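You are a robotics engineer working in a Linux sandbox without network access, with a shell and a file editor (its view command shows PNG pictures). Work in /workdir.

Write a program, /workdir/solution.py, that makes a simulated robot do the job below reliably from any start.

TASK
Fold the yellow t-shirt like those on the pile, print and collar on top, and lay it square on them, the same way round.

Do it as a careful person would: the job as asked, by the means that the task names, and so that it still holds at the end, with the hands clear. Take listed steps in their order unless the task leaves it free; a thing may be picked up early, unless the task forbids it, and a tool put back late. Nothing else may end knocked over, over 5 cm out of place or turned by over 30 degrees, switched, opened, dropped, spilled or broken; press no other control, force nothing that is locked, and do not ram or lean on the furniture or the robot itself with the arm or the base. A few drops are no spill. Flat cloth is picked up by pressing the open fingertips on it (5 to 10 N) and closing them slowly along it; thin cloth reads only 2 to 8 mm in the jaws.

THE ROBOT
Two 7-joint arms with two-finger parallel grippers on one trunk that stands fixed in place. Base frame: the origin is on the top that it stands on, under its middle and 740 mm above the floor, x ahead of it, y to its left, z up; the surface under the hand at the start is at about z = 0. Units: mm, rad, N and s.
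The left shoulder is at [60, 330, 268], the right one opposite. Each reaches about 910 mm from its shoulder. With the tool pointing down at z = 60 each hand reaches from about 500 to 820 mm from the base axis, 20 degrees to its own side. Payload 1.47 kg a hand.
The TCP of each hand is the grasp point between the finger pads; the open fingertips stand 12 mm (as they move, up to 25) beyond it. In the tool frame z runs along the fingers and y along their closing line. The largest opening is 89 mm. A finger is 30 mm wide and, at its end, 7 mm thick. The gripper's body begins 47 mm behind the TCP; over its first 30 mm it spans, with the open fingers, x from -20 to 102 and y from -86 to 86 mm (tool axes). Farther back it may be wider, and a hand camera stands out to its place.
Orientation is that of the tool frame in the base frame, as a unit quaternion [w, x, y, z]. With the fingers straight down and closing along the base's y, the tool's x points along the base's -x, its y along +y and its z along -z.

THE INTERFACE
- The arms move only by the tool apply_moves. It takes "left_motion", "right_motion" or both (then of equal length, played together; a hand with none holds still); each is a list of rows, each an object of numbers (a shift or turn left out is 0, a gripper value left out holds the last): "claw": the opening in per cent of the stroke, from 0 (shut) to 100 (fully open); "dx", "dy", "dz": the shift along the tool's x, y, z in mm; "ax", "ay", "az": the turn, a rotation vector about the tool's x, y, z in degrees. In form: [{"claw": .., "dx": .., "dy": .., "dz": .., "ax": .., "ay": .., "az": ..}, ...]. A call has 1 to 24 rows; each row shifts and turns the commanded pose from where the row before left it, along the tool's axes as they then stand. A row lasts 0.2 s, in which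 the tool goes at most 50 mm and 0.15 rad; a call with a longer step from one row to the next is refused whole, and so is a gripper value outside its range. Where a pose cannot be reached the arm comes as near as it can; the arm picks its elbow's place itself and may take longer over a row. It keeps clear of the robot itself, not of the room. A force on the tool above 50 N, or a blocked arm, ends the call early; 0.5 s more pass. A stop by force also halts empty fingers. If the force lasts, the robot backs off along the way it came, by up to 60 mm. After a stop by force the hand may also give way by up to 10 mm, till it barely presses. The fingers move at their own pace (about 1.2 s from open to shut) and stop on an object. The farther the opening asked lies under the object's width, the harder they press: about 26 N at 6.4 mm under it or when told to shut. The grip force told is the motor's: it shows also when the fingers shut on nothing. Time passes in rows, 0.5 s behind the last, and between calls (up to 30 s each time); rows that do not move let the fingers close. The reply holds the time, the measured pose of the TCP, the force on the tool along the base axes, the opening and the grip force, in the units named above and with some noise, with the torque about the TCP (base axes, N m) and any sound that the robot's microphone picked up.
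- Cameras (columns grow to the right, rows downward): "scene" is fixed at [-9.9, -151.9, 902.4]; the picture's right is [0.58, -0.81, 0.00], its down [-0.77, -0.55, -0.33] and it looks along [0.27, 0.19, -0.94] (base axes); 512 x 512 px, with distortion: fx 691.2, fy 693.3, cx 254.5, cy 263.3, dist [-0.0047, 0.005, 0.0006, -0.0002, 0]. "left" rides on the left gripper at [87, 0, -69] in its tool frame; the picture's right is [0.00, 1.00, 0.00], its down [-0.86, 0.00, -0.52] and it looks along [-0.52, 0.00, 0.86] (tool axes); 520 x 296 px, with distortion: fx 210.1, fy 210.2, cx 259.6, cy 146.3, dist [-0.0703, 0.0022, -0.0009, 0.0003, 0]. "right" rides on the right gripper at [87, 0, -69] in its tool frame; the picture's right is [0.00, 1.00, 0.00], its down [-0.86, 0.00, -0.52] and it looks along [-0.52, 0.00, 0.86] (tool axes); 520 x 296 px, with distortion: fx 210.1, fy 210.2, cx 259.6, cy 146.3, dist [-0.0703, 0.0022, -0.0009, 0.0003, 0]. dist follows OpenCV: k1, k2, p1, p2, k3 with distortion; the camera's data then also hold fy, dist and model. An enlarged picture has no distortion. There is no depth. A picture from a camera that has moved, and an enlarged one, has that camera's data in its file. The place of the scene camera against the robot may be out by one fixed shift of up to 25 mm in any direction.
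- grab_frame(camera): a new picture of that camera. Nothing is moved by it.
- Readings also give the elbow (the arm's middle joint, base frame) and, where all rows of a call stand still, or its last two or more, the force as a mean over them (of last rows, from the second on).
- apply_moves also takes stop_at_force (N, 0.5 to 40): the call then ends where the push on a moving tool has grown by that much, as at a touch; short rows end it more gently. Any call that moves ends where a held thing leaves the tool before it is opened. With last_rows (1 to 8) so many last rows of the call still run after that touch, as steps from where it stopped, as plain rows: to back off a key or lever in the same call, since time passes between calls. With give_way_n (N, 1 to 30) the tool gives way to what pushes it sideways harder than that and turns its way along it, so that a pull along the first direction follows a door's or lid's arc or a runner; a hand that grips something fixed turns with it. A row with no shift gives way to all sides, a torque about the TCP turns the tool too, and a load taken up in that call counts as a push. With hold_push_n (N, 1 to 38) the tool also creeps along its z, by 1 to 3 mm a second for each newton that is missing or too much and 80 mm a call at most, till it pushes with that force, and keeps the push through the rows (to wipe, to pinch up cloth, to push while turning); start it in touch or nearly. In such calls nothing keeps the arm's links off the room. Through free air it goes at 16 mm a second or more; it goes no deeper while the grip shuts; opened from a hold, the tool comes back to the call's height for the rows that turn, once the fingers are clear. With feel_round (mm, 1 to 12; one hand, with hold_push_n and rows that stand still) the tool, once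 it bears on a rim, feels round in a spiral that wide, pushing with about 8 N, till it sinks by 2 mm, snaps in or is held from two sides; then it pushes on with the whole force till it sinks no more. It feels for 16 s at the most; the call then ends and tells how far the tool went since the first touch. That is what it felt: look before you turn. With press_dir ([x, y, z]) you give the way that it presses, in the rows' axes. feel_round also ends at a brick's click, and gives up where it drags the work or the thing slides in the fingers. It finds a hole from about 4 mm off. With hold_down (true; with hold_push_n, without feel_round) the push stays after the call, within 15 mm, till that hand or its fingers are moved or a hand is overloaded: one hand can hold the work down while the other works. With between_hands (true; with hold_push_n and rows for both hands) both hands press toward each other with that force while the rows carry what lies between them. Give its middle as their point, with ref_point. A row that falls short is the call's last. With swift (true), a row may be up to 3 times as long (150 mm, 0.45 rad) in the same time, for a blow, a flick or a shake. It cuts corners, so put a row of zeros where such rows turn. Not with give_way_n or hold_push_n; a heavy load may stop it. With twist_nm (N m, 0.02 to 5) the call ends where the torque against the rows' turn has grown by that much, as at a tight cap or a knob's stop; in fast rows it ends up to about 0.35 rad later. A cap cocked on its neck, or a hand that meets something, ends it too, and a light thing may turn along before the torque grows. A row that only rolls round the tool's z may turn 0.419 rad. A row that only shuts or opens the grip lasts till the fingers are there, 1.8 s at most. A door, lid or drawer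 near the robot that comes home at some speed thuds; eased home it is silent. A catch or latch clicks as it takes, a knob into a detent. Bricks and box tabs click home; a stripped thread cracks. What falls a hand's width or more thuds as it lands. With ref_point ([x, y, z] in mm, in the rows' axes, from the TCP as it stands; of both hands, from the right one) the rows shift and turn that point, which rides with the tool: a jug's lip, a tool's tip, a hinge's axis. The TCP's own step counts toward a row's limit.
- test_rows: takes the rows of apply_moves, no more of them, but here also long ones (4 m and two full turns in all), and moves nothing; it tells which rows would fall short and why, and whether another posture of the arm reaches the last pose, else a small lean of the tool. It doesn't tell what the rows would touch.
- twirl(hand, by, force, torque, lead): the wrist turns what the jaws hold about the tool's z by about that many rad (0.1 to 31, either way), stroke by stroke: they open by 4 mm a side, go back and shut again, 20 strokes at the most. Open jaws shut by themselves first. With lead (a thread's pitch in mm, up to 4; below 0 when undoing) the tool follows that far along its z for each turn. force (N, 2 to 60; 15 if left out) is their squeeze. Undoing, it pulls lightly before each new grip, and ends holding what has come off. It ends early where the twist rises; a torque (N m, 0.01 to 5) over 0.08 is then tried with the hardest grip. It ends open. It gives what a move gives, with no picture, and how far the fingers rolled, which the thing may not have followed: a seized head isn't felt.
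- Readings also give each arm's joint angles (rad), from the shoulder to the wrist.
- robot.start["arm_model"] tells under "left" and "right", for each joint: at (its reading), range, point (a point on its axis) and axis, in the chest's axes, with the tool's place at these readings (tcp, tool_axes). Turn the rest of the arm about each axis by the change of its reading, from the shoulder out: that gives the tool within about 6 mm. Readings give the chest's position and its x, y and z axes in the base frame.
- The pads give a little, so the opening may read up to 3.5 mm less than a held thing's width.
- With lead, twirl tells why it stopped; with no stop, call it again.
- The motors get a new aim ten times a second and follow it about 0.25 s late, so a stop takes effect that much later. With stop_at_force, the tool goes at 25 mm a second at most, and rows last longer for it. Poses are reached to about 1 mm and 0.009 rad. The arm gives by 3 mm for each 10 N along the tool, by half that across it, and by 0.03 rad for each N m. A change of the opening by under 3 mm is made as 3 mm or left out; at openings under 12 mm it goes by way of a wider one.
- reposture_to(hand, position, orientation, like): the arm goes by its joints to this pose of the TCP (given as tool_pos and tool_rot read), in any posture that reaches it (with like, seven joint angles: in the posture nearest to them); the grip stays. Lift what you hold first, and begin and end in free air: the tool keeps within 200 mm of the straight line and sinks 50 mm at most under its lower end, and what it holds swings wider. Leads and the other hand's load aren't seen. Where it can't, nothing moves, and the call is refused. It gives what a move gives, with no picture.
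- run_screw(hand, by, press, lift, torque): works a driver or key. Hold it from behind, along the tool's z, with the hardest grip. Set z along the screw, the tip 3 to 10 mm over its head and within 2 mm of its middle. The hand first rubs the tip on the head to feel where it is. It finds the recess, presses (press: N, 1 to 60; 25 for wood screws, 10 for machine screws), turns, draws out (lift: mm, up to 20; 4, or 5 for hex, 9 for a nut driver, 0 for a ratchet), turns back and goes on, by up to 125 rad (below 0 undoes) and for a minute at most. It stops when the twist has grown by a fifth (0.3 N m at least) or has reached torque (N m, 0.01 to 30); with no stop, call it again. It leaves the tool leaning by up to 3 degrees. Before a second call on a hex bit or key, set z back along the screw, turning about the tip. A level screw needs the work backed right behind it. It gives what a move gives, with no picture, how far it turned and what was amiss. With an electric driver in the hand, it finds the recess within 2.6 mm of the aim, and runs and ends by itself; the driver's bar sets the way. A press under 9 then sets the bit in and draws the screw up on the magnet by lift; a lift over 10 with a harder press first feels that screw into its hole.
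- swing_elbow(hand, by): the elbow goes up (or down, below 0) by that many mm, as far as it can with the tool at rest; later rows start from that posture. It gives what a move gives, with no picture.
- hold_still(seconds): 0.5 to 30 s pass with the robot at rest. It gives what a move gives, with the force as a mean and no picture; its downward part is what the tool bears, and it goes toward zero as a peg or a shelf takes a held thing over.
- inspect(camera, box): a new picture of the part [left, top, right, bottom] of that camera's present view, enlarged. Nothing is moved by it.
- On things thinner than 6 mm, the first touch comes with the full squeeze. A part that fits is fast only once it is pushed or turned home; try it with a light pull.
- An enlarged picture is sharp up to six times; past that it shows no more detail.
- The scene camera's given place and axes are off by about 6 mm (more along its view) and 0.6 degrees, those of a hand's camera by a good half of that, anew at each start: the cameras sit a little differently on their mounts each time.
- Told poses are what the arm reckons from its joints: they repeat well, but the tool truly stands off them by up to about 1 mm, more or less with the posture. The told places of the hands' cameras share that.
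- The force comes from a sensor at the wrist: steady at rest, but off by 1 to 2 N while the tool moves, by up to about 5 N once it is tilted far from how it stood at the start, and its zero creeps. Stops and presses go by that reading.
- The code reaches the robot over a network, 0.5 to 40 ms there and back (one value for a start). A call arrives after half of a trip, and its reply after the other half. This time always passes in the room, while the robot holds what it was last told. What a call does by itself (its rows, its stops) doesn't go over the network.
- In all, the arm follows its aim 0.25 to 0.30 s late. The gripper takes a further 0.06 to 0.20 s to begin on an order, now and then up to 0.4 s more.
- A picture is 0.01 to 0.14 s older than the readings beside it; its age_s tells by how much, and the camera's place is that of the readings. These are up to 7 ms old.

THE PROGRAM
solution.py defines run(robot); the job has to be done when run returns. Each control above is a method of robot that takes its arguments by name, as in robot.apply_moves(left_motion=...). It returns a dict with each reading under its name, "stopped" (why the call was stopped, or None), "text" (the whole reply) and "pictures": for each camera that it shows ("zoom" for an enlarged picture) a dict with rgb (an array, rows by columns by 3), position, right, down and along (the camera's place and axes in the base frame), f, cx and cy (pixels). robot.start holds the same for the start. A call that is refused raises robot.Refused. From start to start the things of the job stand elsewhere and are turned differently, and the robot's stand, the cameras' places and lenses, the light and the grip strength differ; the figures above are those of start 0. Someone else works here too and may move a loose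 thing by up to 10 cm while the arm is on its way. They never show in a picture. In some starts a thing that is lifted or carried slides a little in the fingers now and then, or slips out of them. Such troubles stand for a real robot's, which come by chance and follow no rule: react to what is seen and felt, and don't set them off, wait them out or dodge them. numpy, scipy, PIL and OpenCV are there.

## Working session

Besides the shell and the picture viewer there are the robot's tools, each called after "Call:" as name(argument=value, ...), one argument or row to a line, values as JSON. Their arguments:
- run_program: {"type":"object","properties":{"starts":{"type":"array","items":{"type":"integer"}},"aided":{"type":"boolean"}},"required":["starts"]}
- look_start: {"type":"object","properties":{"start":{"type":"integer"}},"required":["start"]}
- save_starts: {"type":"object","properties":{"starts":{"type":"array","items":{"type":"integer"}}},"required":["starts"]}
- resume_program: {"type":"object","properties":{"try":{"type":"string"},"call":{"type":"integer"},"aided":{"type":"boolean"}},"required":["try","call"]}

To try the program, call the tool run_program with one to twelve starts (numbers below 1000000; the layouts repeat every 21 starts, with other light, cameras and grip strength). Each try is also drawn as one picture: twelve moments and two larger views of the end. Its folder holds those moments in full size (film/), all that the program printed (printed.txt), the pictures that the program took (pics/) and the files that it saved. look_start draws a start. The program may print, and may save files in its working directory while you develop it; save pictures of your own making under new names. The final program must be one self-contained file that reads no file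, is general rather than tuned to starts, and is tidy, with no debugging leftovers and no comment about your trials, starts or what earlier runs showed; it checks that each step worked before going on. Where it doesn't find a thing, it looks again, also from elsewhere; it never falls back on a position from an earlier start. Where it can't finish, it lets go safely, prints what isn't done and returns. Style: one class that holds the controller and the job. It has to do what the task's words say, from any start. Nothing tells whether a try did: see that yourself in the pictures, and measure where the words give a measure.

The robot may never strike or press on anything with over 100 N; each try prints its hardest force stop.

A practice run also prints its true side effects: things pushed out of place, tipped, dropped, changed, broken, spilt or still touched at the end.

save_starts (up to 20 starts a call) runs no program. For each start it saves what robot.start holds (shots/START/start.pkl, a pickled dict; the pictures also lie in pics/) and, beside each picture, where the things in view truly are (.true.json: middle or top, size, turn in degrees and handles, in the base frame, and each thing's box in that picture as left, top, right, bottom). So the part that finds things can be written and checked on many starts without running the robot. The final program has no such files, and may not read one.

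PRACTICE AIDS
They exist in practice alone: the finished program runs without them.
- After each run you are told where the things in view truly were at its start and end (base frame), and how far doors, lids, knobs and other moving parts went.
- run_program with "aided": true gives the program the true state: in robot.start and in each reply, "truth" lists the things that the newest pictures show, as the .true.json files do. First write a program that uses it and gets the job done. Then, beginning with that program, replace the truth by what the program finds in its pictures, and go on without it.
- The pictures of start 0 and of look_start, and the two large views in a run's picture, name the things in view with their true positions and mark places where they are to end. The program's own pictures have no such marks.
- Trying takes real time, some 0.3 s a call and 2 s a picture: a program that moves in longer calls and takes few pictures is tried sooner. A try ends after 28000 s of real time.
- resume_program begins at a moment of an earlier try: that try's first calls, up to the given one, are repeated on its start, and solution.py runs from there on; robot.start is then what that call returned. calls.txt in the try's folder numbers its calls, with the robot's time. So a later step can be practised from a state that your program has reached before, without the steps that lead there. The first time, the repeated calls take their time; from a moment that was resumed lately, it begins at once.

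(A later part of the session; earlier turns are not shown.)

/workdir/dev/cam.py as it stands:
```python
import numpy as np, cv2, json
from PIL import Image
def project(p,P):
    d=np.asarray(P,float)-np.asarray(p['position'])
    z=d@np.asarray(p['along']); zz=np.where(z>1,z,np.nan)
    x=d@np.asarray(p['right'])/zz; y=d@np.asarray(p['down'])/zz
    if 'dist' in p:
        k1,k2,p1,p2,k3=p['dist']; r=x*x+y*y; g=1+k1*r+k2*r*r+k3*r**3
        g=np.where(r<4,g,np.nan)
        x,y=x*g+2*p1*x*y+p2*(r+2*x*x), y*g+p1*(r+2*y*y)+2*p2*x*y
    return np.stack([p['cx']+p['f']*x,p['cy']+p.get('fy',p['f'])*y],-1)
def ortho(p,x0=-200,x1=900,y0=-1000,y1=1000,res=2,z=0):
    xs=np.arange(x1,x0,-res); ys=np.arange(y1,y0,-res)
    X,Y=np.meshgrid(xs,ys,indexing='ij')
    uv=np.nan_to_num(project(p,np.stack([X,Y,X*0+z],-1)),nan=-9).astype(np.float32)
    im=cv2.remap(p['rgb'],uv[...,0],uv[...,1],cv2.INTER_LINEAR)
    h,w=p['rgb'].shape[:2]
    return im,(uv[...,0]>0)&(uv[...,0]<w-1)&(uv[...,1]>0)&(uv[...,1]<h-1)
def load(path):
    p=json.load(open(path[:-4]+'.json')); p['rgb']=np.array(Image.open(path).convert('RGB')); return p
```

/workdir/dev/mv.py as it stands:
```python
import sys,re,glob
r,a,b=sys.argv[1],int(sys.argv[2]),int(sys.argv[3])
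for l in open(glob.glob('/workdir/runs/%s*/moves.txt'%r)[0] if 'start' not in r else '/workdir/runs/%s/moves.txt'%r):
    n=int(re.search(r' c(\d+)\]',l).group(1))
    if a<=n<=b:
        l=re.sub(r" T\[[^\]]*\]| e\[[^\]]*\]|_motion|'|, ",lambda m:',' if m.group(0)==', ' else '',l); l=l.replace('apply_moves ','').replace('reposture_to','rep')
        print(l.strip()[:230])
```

```bash
cd /workdir; for s in 46 48 50 55 61 62 58 42 43 44; do echo "== $s"; grep -E "strip|packet|picks|square|peek|MISHAP|halve|> stack|> tuck|grip|crease" runs/047_start$s/log.txt | awk '/crease/{f=1} f' | cut -c1-260; done
```

```text
== 46
[2365s t=393 c192] crease right [ 21.1 124.1] 106.0638368465811 86.0560000000005
[2367s t=393 c193] crease left [339.4 171.7] 106.42256429302927 91.0560000000005
[2452s t=418 c206]   grip [3.1, 4.4]
[2483s t=422 c208] crease right [ 16.  124.8] None 86.0560000000005
[2485s t=422 c209] crease left [320.  214.4] 114.25927796054327 91.0560000000005
[2531s t=434 c217] strip [85. 86. 89. 91. 92. 93. 94. 93. 91. 90. 91. 90.] [94. 93. 92. 91. 88. 87. 89. 90. 91. 92. 91. 91.]
[2531s t=434 c217] strip widths [0.1 2.4] length 436.26625592582593 neck 9.594622131635923
[2535s t=437 c220] > halve Lie(origin=array([ 362.1, -266.3]), axis=array([0., 1.]))
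[2535s t=437 c220] halve [413.  407.8] [-58.3  74.7]
[2569s t=453 c226]   grip [4.7, 3.9]
[2651s t=469 c234] packet [-5.2 18.1] crooked -4.214489644742454 print [ 45.3 -11.9] neck -14.139438612199534
[2651s t=469 c234] picks 192.4474211574045 [-82.7  72. ] 211.4474211574045
[2655s t=471 c237] > stack plans 13/0.06
[2692s t=484 c242]   grip [8.8, 3.9]
[2828s t=501 c251]   peek before release [[276, 285, 101], [272, 359, 93], [377, 359, 72], [396, 230, 73]] neck [287.0, 335.0, 112.0]
[2868s t=506 c256]   peek after release [[263, 284, 72], [257, 353, 67], [378, 359, 72], [396, 230, 73]] neck [261.0, 332.0, 75.0]
[2880s t=517 c261] square [ 5.3 21.  -1.3  2.9] print off [-15.9 -29.8]
[2880s t=517 c261] MISHAP the shirt does not lie square on the pile
== 48
[2268s t=379 c187] crease right [ 16.1 114.6] 90.38117986880808 86.45911863948061
[2271s t=379 c188] crease left [353.6 159.4] 115.87537781826244 91.45911863948061
[2354s t=402 c201]   grip [3.2, 2.8]
[2396s t=405 c203] crease right [ 14.2 115. ] 99.00978630645304 86.45911863948061
[2398s t=405 c204] crease left [322.3 203.2] 116.5010311676517 91.45911863948061
[2450s t=418 c212] strip [89. 91. 91. 90. 90. 93. 93. 93. 92. 94. 93. 91.] [90. 91. 91. 91. 90. 90. 91. 93. 93. 94. 94. 91.]
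[2450s t=418 c212] strip widths [1.3 5.8] length 434.18990625276456 neck 6.602728539534169
[2455s t=420 c215] > halve Lie(origin=array([ 356.2, -212. ]), axis=array([0.1, 1. ]))
[2455s t=420 c215] halve [406.  400.8] [-62.2  76.1]
[2498s t=435 c221]   grip [4.4, 6.4]
[2584s t=451 c229] packet [-7.4 13.6] crooked -1.037519260392235 print [54.5  1.8] neck -10.738819890196034
[2584s t=451 c229] picks 189.10818871079601 [-77.7  73.6] 209.52285846544078
[2639s t=479 c239] > stack plans 33/0.09 33/0.09
[2675s t=492 c244]   grip [8.0, 5.2]
[2891s t=514 c258]   peek before release [[287, 454, 86], [351, 539, 96], [412, 491, 71], [396, 483, 67]] neck [318.0, 500.0, 114.0]
[2923s t=519 c262]   peek after release [[283, 459, 70], [331, 546, 71], [413, 491, 71], [397, 484, 67]] neck [304.0, 514.0, 66.0]
[2934s t=527 c267] square [-4.5 15.4  5.2 -1.3] print off [ 2.1 -8. ]
== 50
[1401s t=262 c130] crease left [ 16.7 127.4] 100.63831673429652 86.6160586347948
[1403s t=262 c131] crease right [350.2 156.2] 105.83462226927283 91.6160586347948
[1481s t=284 c144]   grip [2.7, 3.9]
[1515s t=286 c146] crease left [ 12.7 131.8] 111.16915207054893 86.6160586347948
[1518s t=286 c147] crease right [335.6 172.8] 105.96163098705523 91.6160586347948
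[1575s t=298 c155] strip [87. 88. 90. 90. 90. 89. 89. 89. 89. 88. 92. 92.] [85. 88. 88. 90. 90. 91. 91. 89. 89. 90. 90. 88.]
[1575s t=298 c155] strip widths [-3.2  0.8] length 439.063294183974 neck 0.7621573647060771
[1580s t=300 c158] > halve Lie(origin=array([361. , 243.5]), axis=array([-0., -1.]))
[1580s t=300 c158] halve [410.2 414.9] [-74.7  73.3]
[1619s t=315 c164]   grip [3.9, 4.7]
[1737s t=331 c172] packet [2.1 0.8] crooked 2.8229571543455867 print [65.9  0.2] neck -7.5846748098904335
[1737s t=331 c172] picks 187.847912025369 [-67.2  70.9] 220.5143751722153
[1744s t=335 c175] > stack plans 8/0.02
[1819s t=351 c182]   grip [8.6, 6.6]
[2171s t=373 c193]   peek before release [[418, -312, 95], [442, -354, 77], [378, -422, 71], [338, -323, 70]] neck [427.0, -335.0, 90.0]
[2211s t=377 c197]   peek after release [[426, -307, 83], [444, -350, 73], [378, -422, 71], [337, -323, 71]] neck [443.0, -327.0, 71.0]
[2222s t=386 c202] square [ 7.9 -0.9  0.4 -1.3] print off [-1.3  2.6]
== 55
[773s t=150 c86] crease right [ 19.6 128. ] 110.18066796028639 86.55332661716517
[775s t=150 c87] crease left [356.  157.6] 119.73758587721501 91.55332661716517
[855s t=171 c100]   grip [2.8, 2.4]
[890s t=174 c102] crease right [ 18.1 125.9] 115.70357992488235 86.55332661716517
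[892s t=174 c103] crease left [330.  212.9] 115.98532313525784 91.55332661716517
[953s t=187 c111] strip [82. 84. 85. 85. 86. 86. 85. 85. 87. 90. 96. 85.] [84. 85. 85. 85. 84. 84. 85. 85. 86. 88. 90. 93.]
[953s t=187 c111] strip widths [-11.   1.] length 437.16471386140813 neck 11.606823027572602
[957s t=190 c114] > halve Lie(origin=array([ 329.6, -230.6]), axis=array([0., 1.]))
[957s t=190 c114] halve [411.4 403.5] [-55.6  78.8]
[1008s t=205 c120]   grip [4.8, 4.0]
[1129s t=220 c128] packet [-10.8  -1.1] crooked -3.6581309370858275 print [57.2  3.2] neck 1.7002103531841328
[1129s t=220 c128] picks 186.73724559828375 [-70.1  68. ] 205.73724559828375
[1229s t=271 c145] > stack plans 16/0.07
[1280s t=284 c150]   grip [8.0, 7.2]
[1524s t=301 c160]   peek before release [[263, 352, 90], [271, 405, 100], [375, 367, 67], [349, 307, 71]] neck [280.0, 376.0, 121.0]
[1571s t=305 c164]   peek after release [[257, 358, 76], [262, 398, 70], [375, 368, 67], [349, 307, 71]] neck [249.0, 381.0, 69.0]
[1587s t=312 c169] square [-7.1 -2.5 12.5  1.9] print off [5.3 5.4]
== 61
[834s t=174 c100] crease right [ 19.  128.7] 97.94104689847117 85.97015610737799
[837s t=174 c101] crease left [353.4 168.6] 115.5692870463635 90.97015610737799
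[925s t=196 c114]   grip [3.2, 4.0]
[963s t=199 c116] crease right [ 20.1 123.2] 112.11070737297295 85.97015610737799
[965s t=199 c117] crease left [339.6 176. ] 108.40745224555592 90.97015610737799
[1031s t=210 c125] strip [84. 87. 88. 88. 87. 88. 89. 88. 87. 88. 89. 90.] [87. 86. 87. 88. 89. 88. 89. 90. 89. 88. 87. 87.]
[1031s t=210 c125] strip widths [-5.6 -1.7] length 440.32427037058 neck -0.3825990075005308
[1035s t=212 c128] > halve Lie(origin=array([ 275.4, -225.6]), axis=array([-0.,  1.]))
[1035s t=212 c128] halve [411.6 405.9] [-74.2  72.1]
[1076s t=223 c133]   grip [4.8, 2.9]
[1192s t=235 c141] packet [-0.6 12.1] crooked 0.2693942907096233 print [54.9  6.5] neck 14.329680436695703
[1192s t=235 c141] picks 189.16935618787778 [-69.3  70.8] 216.09570049194969
[1199s t=239 c144] > stack plans 22/0.14
[1255s t=252 c149]   grip [8.3, 7.2]
[1507s t=269 c158]   peek before release [[215, 360, 98], [228, 412, 108], [326, 421, 71], [318, 262, 69]] neck [233.0, 374.0, 125.0]
[1563s t=276 c164]   peek after release [[196, 367, 70], [201, 408, 80], [326, 421, 71], [316, 261, 68]] neck [184.0, 381.0, 70.0]
[1572s t=282 c169] square [-6.9  7.7 13.4  4.4] print off [1.7 3.4]
== 62
[985s t=238 c122] crease right [ 16.6 131.3] 116.56370717849843 86.92513747504205
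[988s t=238 c123] crease left [316.1 182.9] 128.05087053348674 91.92513747504205
[1080s t=260 c136]   grip [2.4, 2.9]
[1117s t=263 c138] crease right [ 20.6 129.6] 117.82984302251364 86.92513747504205
[1118s t=263 c139] crease left [337.5 212.4] 119.60212934150695 91.92513747504205
[1170s t=276 c147] strip [80. 81. 85. 86. 85. 86. 85. 86. 87. 88. 91. 90.] [84. 83. 84. 83. 84. 85. 86. 87. 86. 87. 88. 89.]
[1170s t=276 c147] strip widths [-13.5  -4.5] length 441.4304879229579 neck -1.2673221515131097
[1174s t=278 c150] > halve Lie(origin=array([ 358.8, -229.5]), axis=array([-0.,  1.]))
[1174s t=278 c150] halve [397.3 410.3] [-74.6  73.4]
[1214s t=290 c156]   grip [4.5, 6.1]
[1320s t=303 c164] packet [2.1 0.6] crooked 2.4189527745432566 print [57.5  7.4] neck 13.53485794549277
[1320s t=303 c164] picks 186.69936876444544 [-72.1  75.9] 222.95644448845272
[1328s t=308 c167] > stack plans 20/0.11
[1377s t=320 c172]   grip [8.3, 5.1]
[1622s t=340 c182]   peek before release [[324, 474, 72], [217, 376, 93], [318, 395, 87], [328, 378, 80]] neck [232.0, 357.0, 115.0]
[1675s t=343 c186]   peek after release [[325, 474, 71], [223, 364, 64], [320, 396, 87], [330, 379, 80]] neck [214.0, 342.0, 64.0]
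[1737s t=351 c191] square [-0.9 24.2 -1.4  4.3] print off [-8.6  0.4]
[1737s t=351 c191] MISHAP the shirt does not lie square on the pile
== 58
[1259s t=236 c118] crease right [ 17.4 124.3] 106.83631922976653 86.8603978446115
[1263s t=236 c119] crease left [331.6 182.1] 110.92328030609053 91.8603978446115
[1345s t=258 c132]   grip [3.5, 4.9]
[1380s t=261 c134] crease right [ 18.6 123.9] None 86.8603978446115
[1383s t=261 c135] crease left [352.6 163.7] 121.41804587863041 91.8603978446115
[1436s t=274 c143] strip [88. 90. 91. 91. 91. 90. 90. 90. 88. 87. 87. 85.] [96. 92. 90. 89. 89. 91. 90. 90. 88. 87. 87. 87.]
[1436s t=274 c143] strip widths [-7.6 -0.6] length 435.0603974347346 neck -1.2668705578589403
[1440s t=276 c146] > halve Lie(origin=array([ 352.5, -229.6]), axis=array([-0.,  1.]))
[1440s t=276 c146] halve [406.8 406.3] [-71.4  70.6]
[1483s t=292 c152]   grip [4.9, 3.2]
[1590s t=308 c160] packet [-7.   8.7] crooked -2.238197729291696 print [55.9  2.9] neck 8.737701094445658
[1590s t=308 c160] picks 187.1744831673658 [-78.5  69.9] 212.62024012492273
[1598s t=313 c163] > stack plans 30/0.15
[1652s t=327 c168]   grip [6.4, 6.7]
[2010s t=347 c177]   peek before release [[185, 422, 101], [219, 509, 90], [282, 415, 88], [280, 380, 72]] neck [198.0, 457.0, 121.0]
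[2077s t=354 c183]   peek after release [[170, 434, 69], [204, 508, 68], [276, 415, 88], [274, 381, 72]] neck [169.0, 472.0, 64.0]
[2087s t=361 c188] square [ 5.1  1.7 15.  23.1] print off [5.9 8.2]
[2087s t=361 c188] MISHAP the shirt does not lie square on the pile
== 42
[1844s t=342 c171] crease left [ 18.2 120.9] None 86.9367724559746
[1846s t=342 c172] crease right [331.1 210. ] 119.83521462871346 91.9367724559746
[1935s t=364 c185]   grip [3.2, 4.1]
[1980s t=368 c187] crease left [ 21.4 118.8] 100.9851156731429 86.9367724559746
[1983s t=368 c188] crease right [333.3 203.7] 125.32992087110878 91.9367724559746
[2049s t=380 c196] strip [89. 90. 89. 89. 88. 88. 86. 87. 85. 86. 86. 86.] [89. 90. 90. 89. 87. 87. 86. 88. 87. 87. 86. 84.]
[2049s t=380 c196] strip widths [-9.3 -3.3] length 439.1559107754462 neck -5.088306220807876
[2053s t=383 c199] > halve Lie(origin=array([363.1, 171.7]), axis=array([-0.1, -1. ]))
[2053s t=383 c199] halve [413.9 411.2] [-70.6  60.6]
[2095s t=397 c205]   grip [5.7, 4.1]
[2209s t=412 c213] packet [-2.9  1.2] crooked -0.702068329567122 print [52.7  3. ] neck -9.144918689876569
[2209s t=412 c213] picks 195.9535578851123 [-72.1  72.3] 214.9535578851123
[2217s t=417 c217] > stack plans 23/0.18
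[2263s t=431 c223]   grip [5.1, 4.1]
[2407s t=442 c228] MISHAP an arm has no room
[2410s t=442 c230]   peek before release [[172, -299, 294], [208, -399, 275], [169, -320, 222], [213, -344, 206]] neck [188.0, -335.0, 318.0]
[2442s t=445 c234]   peek after release [[172, -298, 294], [228, -362, 77], [159, -307, 216], [218, -300, 191]] neck [198.0, -290.0, 291.0]
== 43
[2177s t=356 c175] crease right [ 19.9 126.2] 96.18213047054434 86.13454512008225
[2178s t=356 c176] crease left [363.3 161.7] 118.93202714361509 91.13454512008225
[2252s t=380 c189]   grip [2.9, 2.9]
[2277s t=383 c191] crease right [ 14.2 123.7] 107.63892634930787 86.13454512008225
[2279s t=383 c192] crease left [336.6 189.7] 118.766927066699 91.13454512008225
[2334s t=395 c200] strip [85. 87. 86. 88. 88. 87. 89. 88. 86. 86. 87. 85.] [89. 87. 88. 88. 87. 85. 85. 86. 86. 89. 87. 87.]
[2334s t=395 c200] strip widths [-8.2 -5.2] length 439.543789017287 neck 1.236979974441006
[2338s t=398 c203] > halve Lie(origin=array([ 354.5, -186.8]), axis=array([0., 1.]))
[2338s t=398 c203] halve [417.7 407.9] [-68.7  71.5]
[2351s t=407 c207] MISHAP an arm has no room
== 44
[1139s t=206 c112] crease right [ 14.2 129.3] 109.96743074368212 86.44442475259
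[1141s t=206 c113] crease left [344.6 145.6] 107.0379419522306 91.44442475259
[1225s t=227 c126]   grip [3.6, 3.2]
[1258s t=229 c128] crease right [ 12.8 131.1] 106.68322799947839 86.44442475259
[1261s t=229 c129] crease left [339.2 164.3] 110.95446442621318 91.44442475259
[1318s t=241 c137] strip [83. 85. 89. 91. 90. 92. 90. 88. 87. 87. 87. 91.] [85. 87. 87. 89. 90. 92. 92. 90. 89. 87. 87. 85.]
[1318s t=241 c137] strip widths [-6.8  1.2] length 433.2680396243005 neck -8.269243239113965
[1322s t=243 c140] > halve Lie(origin=array([ 350.5, -221.6]), axis=array([0., 1.]))
[1322s t=243 c140] halve [404.1 411.1] [-76.8  60.8]
[1363s t=258 c146]   grip [4.3, 3.2]
[1466s t=274 c154] packet [-5.4  1.7] crooked -0.5729050793789916 print [53.6 -0.6] neck -8.437143750544493
[1466s t=274 c154] picks 185.66027695479931 [-73.4  76.4] 211.82005850202387
[1473s t=278 c157] > stack plans 51/0.43
[1540s t=291 c163]   grip [8.4, 8.0]
[1713s t=301 c166] MISHAP the cloth slipped out
[1717s t=301 c168]   peek before release [[367, 295, 126], [310, 282, 291], [270, 276, 196], [289, 294, 61]] neck [322.0, 302.0, 261.0]
[1756s t=304 c172]   peek after release [[333, 266, 113], [310, 280, 291], [261, 292, 197], [281, 321, 62]] neck [322.0, 289.0, 260.0]
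```

```bash
cd /workdir; cat dev/ends.py dev/snaps.py; ls runs/047_start50; ls runs/047_start50/pics | tail -22
```

```text
"ends.py RUN... : packet before stacking and the top view after it"
import sys,glob,pickle,re; sys.path.insert(0,'/workdir/dev')
from cam import *
ims=[]
for r in sys.argv[1:]:
  for d in sorted(glob.glob('/workdir/runs/%s'%r)):
    log=open(d+'/log.txt').read()
    for pat in (r'c(\d+)\] packet',r'c(\d+)\] square'):
      m=re.findall(pat,log)
      if not m: ims.append(np.zeros((400,400,3),np.uint8)); continue
      fs=[f for f in sorted(glob.glob(d+'/snap_*.pkl')) if int(f[-7:-4])<=int(m[-1])]
      top=pickle.load(open(fs[-1],'rb')); p=top['pile']; sh=[t for t in top['truth'] or [] if 'own_corners' in t]
      if 'square' in pat: x,y=p.centre; z=p.top+22
      else: x,y=(top['view'][0]['position'][:2]); z=10
      res=.8; box=[int(x)-160,int(x)+160,int(y)-160,int(y)+160]
      im=ortho(top['picture'],*box,res,z)[0].copy()[:400,:400]
      px=lambda q:(int((box[3]-q[1])/res),int((box[1]-q[0])/res))
      a=np.radians(p.collar); u=np.array([np.cos(a),np.sin(a)]); v=np.array([-u[1],u[0]])
      cv2.polylines(im,[np.array([px(p.centre+i*u*p.length/2+k*v*p.width/2) for i,k in((1,1),(1,-1),(-1,-1),(-1,1))])],True,(255,255,255),1)
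      for t in sh:
            for n,q in zip('HHSSN',t['own_corners']+[t['neck']]): cv2.putText(im,n,(px(q)[0]-4,px(q)[1]+4),0,.4,(255,0,0),1)
      cv2.putText(im,d.split('/')[-1],(4,14),0,.45,(255,255,255),1); ims.append(im)
while len(ims)%4: ims.append(ims[0]*0)
Image.fromarray(np.vstack([np.hstack(ims[i:i+4]) for i in range(0,len(ims),4)])).save('/workdir/tmp/a.png')
"snaps.py 'RUNGLOB:n1,n2|all' ... [box=x0,x1,y0,y1] [res=2] : top views of the program's looks"
import sys,glob,pickle; sys.path.insert(0,'/workdir/dev')
from cam import *
box=(60,640,-420,380); res=2; z=3; files=[]
for a in sys.argv[1:]:
    if a.startswith('box='): box=[int(v) for v in a[4:].split(',')]
    elif a.startswith('res='): res=float(a[4:])
    elif a.startswith('z='): z=float(a[2:])
    else:
        r,_,ns=a.partition(':')
        for d in sorted(glob.glob('/workdir/runs/%s'%(r if 'start' in r else r+'*'))):
            fs=sorted(glob.glob(d+'/snap_*.pkl'))
            if ns.startswith('s'): fs=eval('fs[%s]'%ns[1:].replace('..',':'))
            elif ns: fs=[f for f in fs if str(int(f[-7:-4])) in ns.split(',')]
            files+=fs
ims=[]; x0,x1,y0,y1=box
px=lambda p:(int((y1-p[1])/res),int((x1-p[0])/res))
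for f in files:
    d=pickle.load(open(f,'rb')); im=ortho(d['picture'],*box,res,z)[0].copy()
    for x in range(-(-x0//100)*100,x1,100): im[px((x,0))[1]-1,::5]=255
    for y in range(-(-y0//100)*100,y1,100): im[::5,px((0,y))[0]-1]=255 if y else (255,0,0)
    for t in d['truth'] or []:
        if 'own_corners' in t:
            for n,p in zip('HHSSN',t['own_corners']+[t['neck']]): cv2.putText(im,n,(px(p)[0]-4,px(p)[1]+4),0,.4,(255,0,0),1)
    cv2.putText(im,f.split('/')[-2].replace('_start','s')+' c'+f[-7:-4],(4,14),0,.45,(255,255,255),1); ims.append(im)
cols=max(1,1650//ims[0].shape[1])
while len(ims)>cols and len(ims)%cols: ims.append(ims[0]*0)
Image.fromarray(np.vstack([np.hstack(ims[i:i+cols]) for i in range(0,len(ims),cols)])).save('/workdir/tmp/a.png')
calls.txt
film
film.png
log.txt
moves.txt
pics
printed.txt
snap_011.pkl
snap_014.pkl
snap_017.pkl
snap_020.pkl
snap_023.pkl
snap_026.pkl
snap_029.pkl
snap_032.pkl
snap_039.pkl
snap_042.pkl
snap_055.pkl
snap_072.pkl
snap_088.pkl
snap_104.pkl
snap_123.pkl
snap_139.pkl
snap_155.pkl
snap_158.pkl
snap_172.pkl
snap_175.pkl
snap_202.pkl
snap_210.pkl
snap_214.pkl
solution.py
state_001.pkl
state_029.pkl
state_036.pkl
state_039.pkl
state_051.pkl
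state_067.pkl
state_083.pkl
state_099.pkl
state_118.pkl
state_134.pkl
state_150.pkl
state_172.pkl
state_202.pkl
state_206.pkl
state_211.pkl
209_zoom.json
209_zoom.png
228_left.json
228_left.png
229_right.json
229_right.png
232_left.json
232_left.png
233_right.json
233_right.png
238_right.json
238_right.png
239_zoom.json
239_zoom.png
247_right.json
247_right.png
248_zoom.json
248_zoom.png
251_right.json
251_right.png
252_zoom.json
252_zoom.png
```

View /workdir/runs/047_start50/film.png

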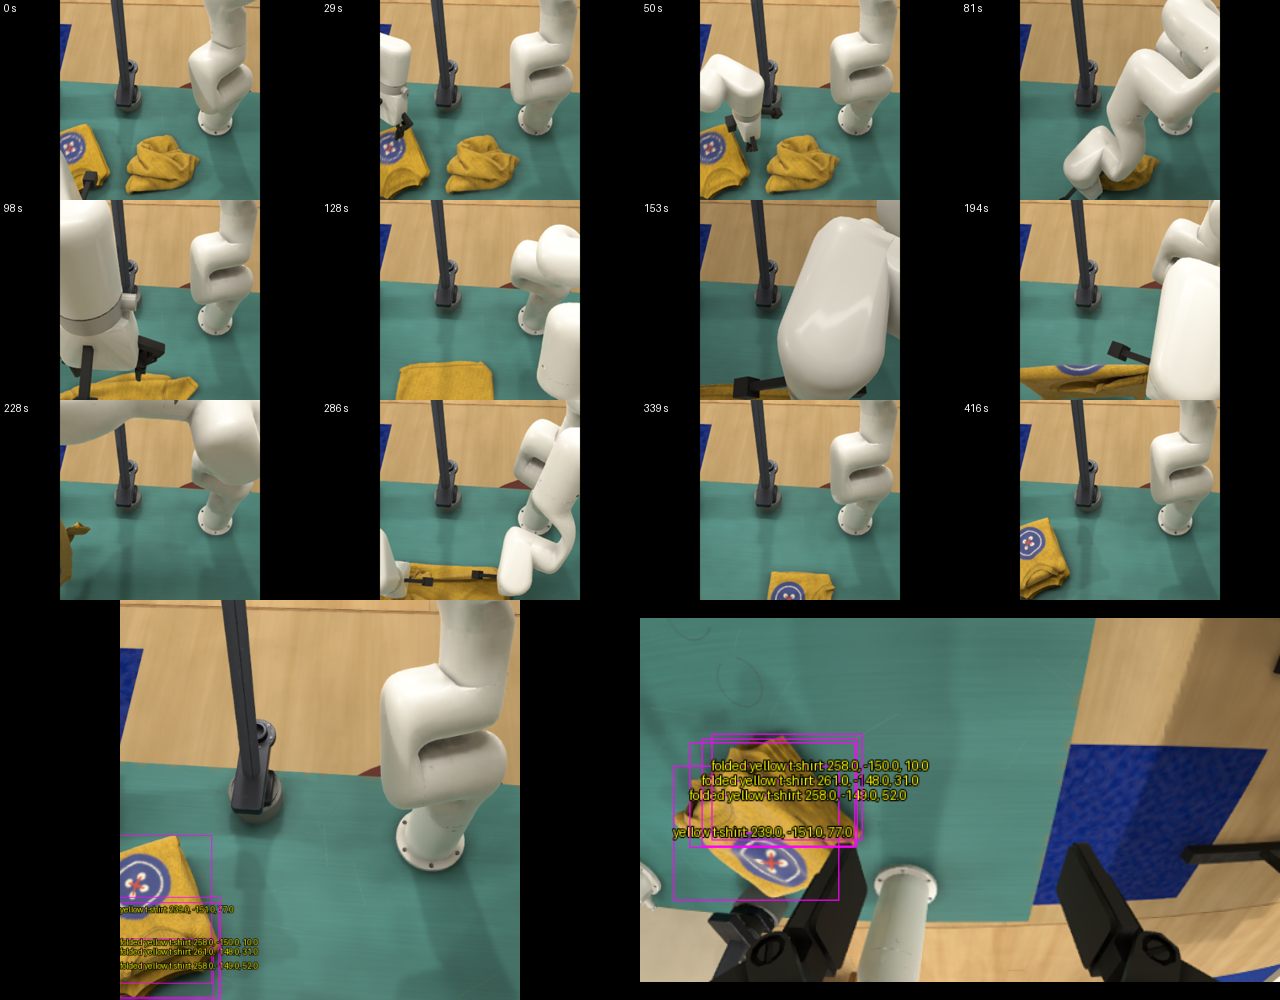

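```bash
cd /workdir; python dev/ends.py 047_start46 047_start48 047_start50 047_start55 047_start58 047_start61 047_start62 047_start44
```

```text
(no output)
```

View /workdir/tmp/a.png

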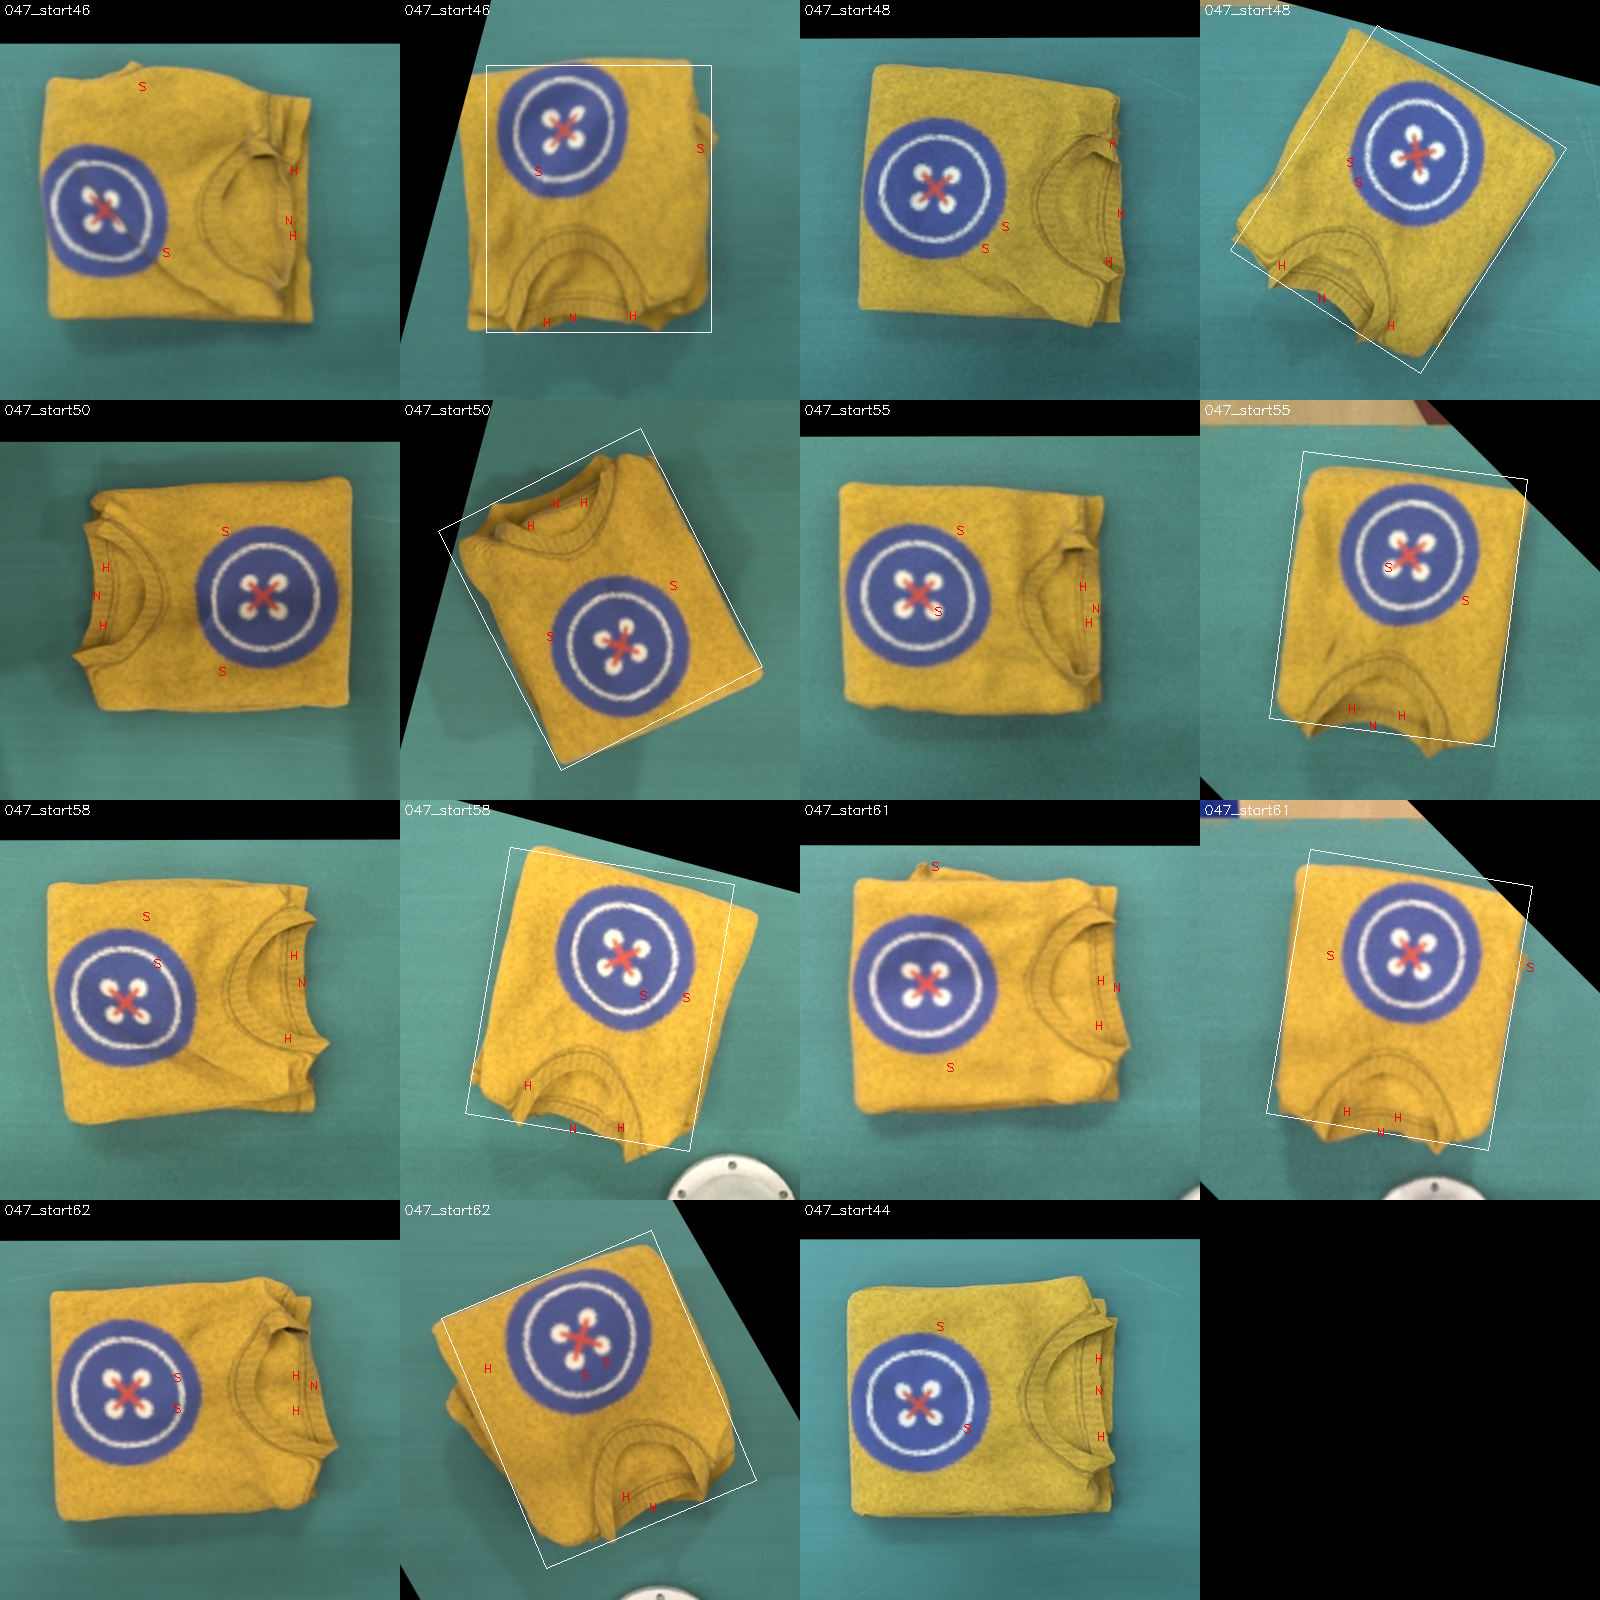

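```bash
cd /workdir; python dev/mv.py 047_start42 217 236; echo; python dev/mv.py 047_start43 203 209; echo; python dev/mv.py 047_start44 157 170; grep -h "c16[3-7]\]" runs/047_start44/moves.txt | cut -c1-700 | tail -3
```

```text
[2223s t=422 c218] rep {hand: right} l:[400,440,260,0,0,0] F[0.3,0.1,0.0] o31.6 q3=-0.0 r:[320,220,280,12,0,0] F[-0.9,-0.6,-0.6] o88.3 q3=0.0
[2224s t=423 c219] rep {hand: right} l:[400,440,260,0,0,0] F[0.1,0.0,0.1] o31.6 q3=-0.0 r:[491,150,110,-6,0,0] F[-0.7,-0.5,-0.4] o88.3 q3=0.0
[2226s t=425 c220] rep {hand: left} l:[241,179,109,-7,12,0] F[0.3,0.1,0.1] o31.6 q3=0.0 r:[491,150,110,-6,0,0] F[-0.9,-0.2,-0.6] o88.3 q3=0.0
[2229s t=427 c221] {left: 1,right: 1} l:[242,179,110,-6,12,0] F[0.2,0.0,0.1] o56.4 q3=0.0 r:[491,150,110,-6,0,0] F[-0.9,-0.1,-0.6] o56.4 q3=0.0
[2234s t=428 c222] {left: 5,right: 5} l:[296,172,15,-22,0,-10] F[0.2,0.0,0.1] o56.4 q3=-0.2 r:[438,157,17,-7,12,-10] F[-0.7,-0.6,-0.9] o56.4 q3=0.0
[2263s t=431 c223] {left: 9,right: 9,hold_push_n: 7.0} l:[285,143,9,-21,0,-20] F[0.8,0.9,2.9] o5.1 q3=-0.3 r:[432,125,5,-7,12,-16] F[-0.3,0.8,2.3] o4.1 q3=0.0
[2285s t=432 c224] {left: 5,right: 5} l:[288,134,93,-7,0,0] F[0.5,0.0,0.0] o4.3 q3=0.1 r:[434,116,92,-6,12,0] F[-0.9,-0.5,-0.8] o3.5 q3=0.1
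[2355s t=438 c225] {left: 24,right: 24} l:[200,-129,291,-54,0,0] F[-0.4,-0.3,-0.3] o4.3 q3=0.4 r:[288,-244,293,-53,12,-16] F[-0.5,-0.3,-1.1] o3.5 q3=-0.1
[2380s t=440 c226] {left: 7,right: 7} l:[170,-246,291,-77,0,-12] F[0.3,-0.1,-0.3] o4.1 q3=0.5 r:[205,-388,293,-77,24,-24] F[-0.8,-0.3,-1.0] o3.5 q3=-0.5
[2396s t=441 c227] rep {hand: right} l:[171,-246,291,-77,0,-12] F[0.2,0.1,-0.2] o4.1 q3=0.5 r:[204,-389,288,-77,24,-24] F[-0.7,-0.2,-1.0] o3.5 q3=-0.0
[2407s t=442 c228] {left: 2,right: 2} l:[166,-274,291,-82,-7,-19] F[0.2,0.0,-0.3] o4.1 q3=0.6 r:[186,-418,288,-82,21,-17] F[-0.9,-0.4,-0.6] o3.5 q3=-0.1
[2429s t=444 c231] {right: 3} l:[165,-274,291,-82,-7,-19] F[0.2,0.2,-0.6] o4.1 q3=0.6 r:[186,-417,289,-82,21,-17] F[-0.7,-0.3,-0.3] o35.6 q3=-0.1
[2439s t=445 c232] {right: 2} l:[165,-274,291,-82,-7,-19] F[0.5,0.1,-0.6] o4.1 q3=0.6 r:[186,-417,369,-82,20,-17] F[-0.6,-0.3,-0.7] o35.6 q3=-0.1
[2461s t=447 c235] rep {hand: right} l:[165,-274,291,-82,-7,-19] F[0.3,0.1,-0.5] o4.1 q3=0.6 r:[400,-440,260,0,0,0] F[-1.0,-0.6,-0.5] o35.6 q3=-0.0
[2470s t=448 c236] {left: 1} l:[165,-274,291,-82,-7,-19] F[0.3,0.1,-0.5] o4.1 q3=0.6 r:[400,-440,260,0,0,0] F[-1.0,-0.5,-0.7] o35.6 q3=-0.0

[2342s t=400 c204] rep {hand: left} l:[254,207,109,-1,12,0] F[0.2,0.2,0.4] o88.7 q3=-0.0 r:[400,-440,261,0,0,0] F[0.2,0.2,-0.3] o30.8 q3=-0.0
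[2345s t=402 c205] rep {hand: right} l:[254,207,110,0,12,0] F[0.0,0.0,0.0] o88.7 q3=-0.0 r:[420,-220,280,0,0,0] F[0.3,-0.2,-0.3] o30.8 q3=0.0
[2348s t=405 c206] rep {hand: right} l:[254,207,110,0,12,0] F[0.2,0.2,0.2] o88.7 q3=-0.0 r:[483,233,110,-1,0,12] F[0.2,-0.5,-0.5] o30.8 q3=0.0
[2351s t=407 c207] {left: 1,right: 1} l:[254,206,110,-1,12,0] F[0.0,-0.3,0.2] o40.5 q3=-0.0 r:[484,233,110,-1,0,12] F[0.2,-0.3,-0.7] o40.9 q3=0.0
[2359s t=412 c208] rep {hand: right} l:[254,206,110,-1,12,0] F[0.0,-0.2,0.4] o40.5 q3=-0.0 r:[420,-220,279,0,0,0] F[0.4,0.1,-0.2] o40.9 q3=0.0
[2362s t=414 c209] rep {hand: right} l:[254,206,110,-1,12,0] F[0.2,-0.2,0.3] o40.5 q3=-0.0 r:[400,-440,260,0,0,0] F[0.5,0.1,-0.2] o40.9 q3=-0.0

[1480s t=283 c158] rep {hand: left} l:[231,-205,109,1,0,12] F[0.2,0.3,0.4] o88.8 q3=0.0 r:[400,-440,260,0,0,0] F[0.1,0.1,-0.1] o31.2 q3=-0.0
[1482s t=285 c159] rep {hand: right} l:[232,-204,110,1,0,12] F[0.1,0.4,0.4] o88.8 q3=0.0 r:[481,-198,110,1,0,0] F[0.0,-0.2,-0.1] o31.2 q3=0.1
[1483s t=286 c160] {left: 1,right: 1} l:[232,-204,110,1,0,12] F[0.0,0.4,0.4] o56.8 q3=0.0 r:[481,-198,110,1,0,0] F[-0.4,-0.4,0.3] o57.3 q3=0.1
[1488s t=288 c161] {left: 4,right: 4} l:[283,-203,15,1,0,10] F[0.1,0.0,0.9] o56.8 q3=0.0 r:[432,-199,17,1,12,10] F[0.4,0.0,0.4] o57.3 q3=-0.0
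[1522s t=290 c162] {left: 9,right: 9,hold_push_n: 7.0} l:[282,-172,8,2,-1,20] F[0.1,-0.6,3.9] o8.4 q3=-0.0 r:[430,-170,12,1,12,20] F[0.0,0.0,1.1] o9.2 q3=0.1
[1540s t=291 c163] {right: 1} l:[282,-172,8,2,-1,20] F[0.3,-0.5,4.1] o8.4 q3=-0.0 r:[430,-170,11,1,12,20] F[0.2,0.2,1.8] o8.0 q3=0.1
[1567s t=292 c164] {left: 4,right: 4} l:[280,-162,92,1,0,0] F[0.1,0.6,0.1] o8.0 q3=0.0 r:[431,-160,93,1,12,12] F[-0.3,-0.3,-0.5] o7.1 q3=0.1
[1643s t=298 c165] {left: 24,right: 24} l:[285,166,280,15,-2,3] F[0.9,-0.6,0.2] o7.6 q3=-0.1 r:[411,87,281,-32,12,0] F[-0.5,0.4,-0.4] o6.9 q3=0.3
[1713s t=301 c166] {left: 23,right: 23} l:[292,261,280,118,-12,12] F[0.3,0.1,-0.3] o6.9 q3=0.0 r:[401,156,281,-43,12,0] F[0.1,-0.1,-0.1] o0.0 q3=0.3 stopped in row 15 (right hand): the held thing left the tool; the commanded pose 
[1740s t=303 c169] {right: 3} l:[292,260,280,118,-12,12] F[0.0,0.5,-0.4] o6.9 q3=0.0 r:[401,156,281,-43,12,0] F[0.1,-0.1,-0.1] o36.0 q3=0.3
[1752s t=304 c170] {right: 2} l:[292,260,280,118,-12,12] F[0.4,0.5,-0.3] o6.9 q3=0.0 r:[401,156,360,-43,12,0] F[0.3,-0.3,-0.6] o36.0 q3=0.3
[1567s t=292 c164] apply_moves {'left_motion': 4, 'right_motion': 4} l:[280, -162, 92, 1, 0, 0] F[0.1, 0.6, 0.1] T[-0.06, -0.06, 0.01] o8.0 q3=0.0 e[124, 193, 524] r:[431, -160, 93, 1, 12, 12] F[-0.3, -0.3, -0.5] T[0.03, 0.04, -0.01] o7.1 q3=0.1 e[130, -310, 557]  
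[1643s t=298 c165] apply_moves {'left_motion': 24, 'right_motion': 24} l:[285, 166, 280, 15, -2, 3] F[0.9, -0.6, 0.2] T[-0.1, -0.03, -0.1] o7.6 q3=-0.1 e[-40, 435, 528] r:[411, 87, 281, -32, 12, 0] F[-0.5, 0.4, -0.4] T[0.1, 0.09, 0.02] o6.9 q3=0.3 e[162, -250, 536]  
[1713s t=301 c166] apply_moves {'left_motion': 23, 'right_motion': 23} l:[292, 261, 280, 118, -12, 12] F[0.3, 0.1, -0.3] T[-0.08, -0.02, -0.01] o6.9 q3=0.0 e[-40, 352, 548] r:[401, 156, 281, -43, 12, 0] F[0.1, -0.1, -0.1] T[0.03, 0.03, 0.0] o0.0 q3=0.3 e[179, -217, 517] stopped in row 15 (right hand): the held thing left the tool; the commanded pose is now the measured one ['stopped in row 15 (right hand): the held thing left the tool; the commanded pose is now the measured one']
```

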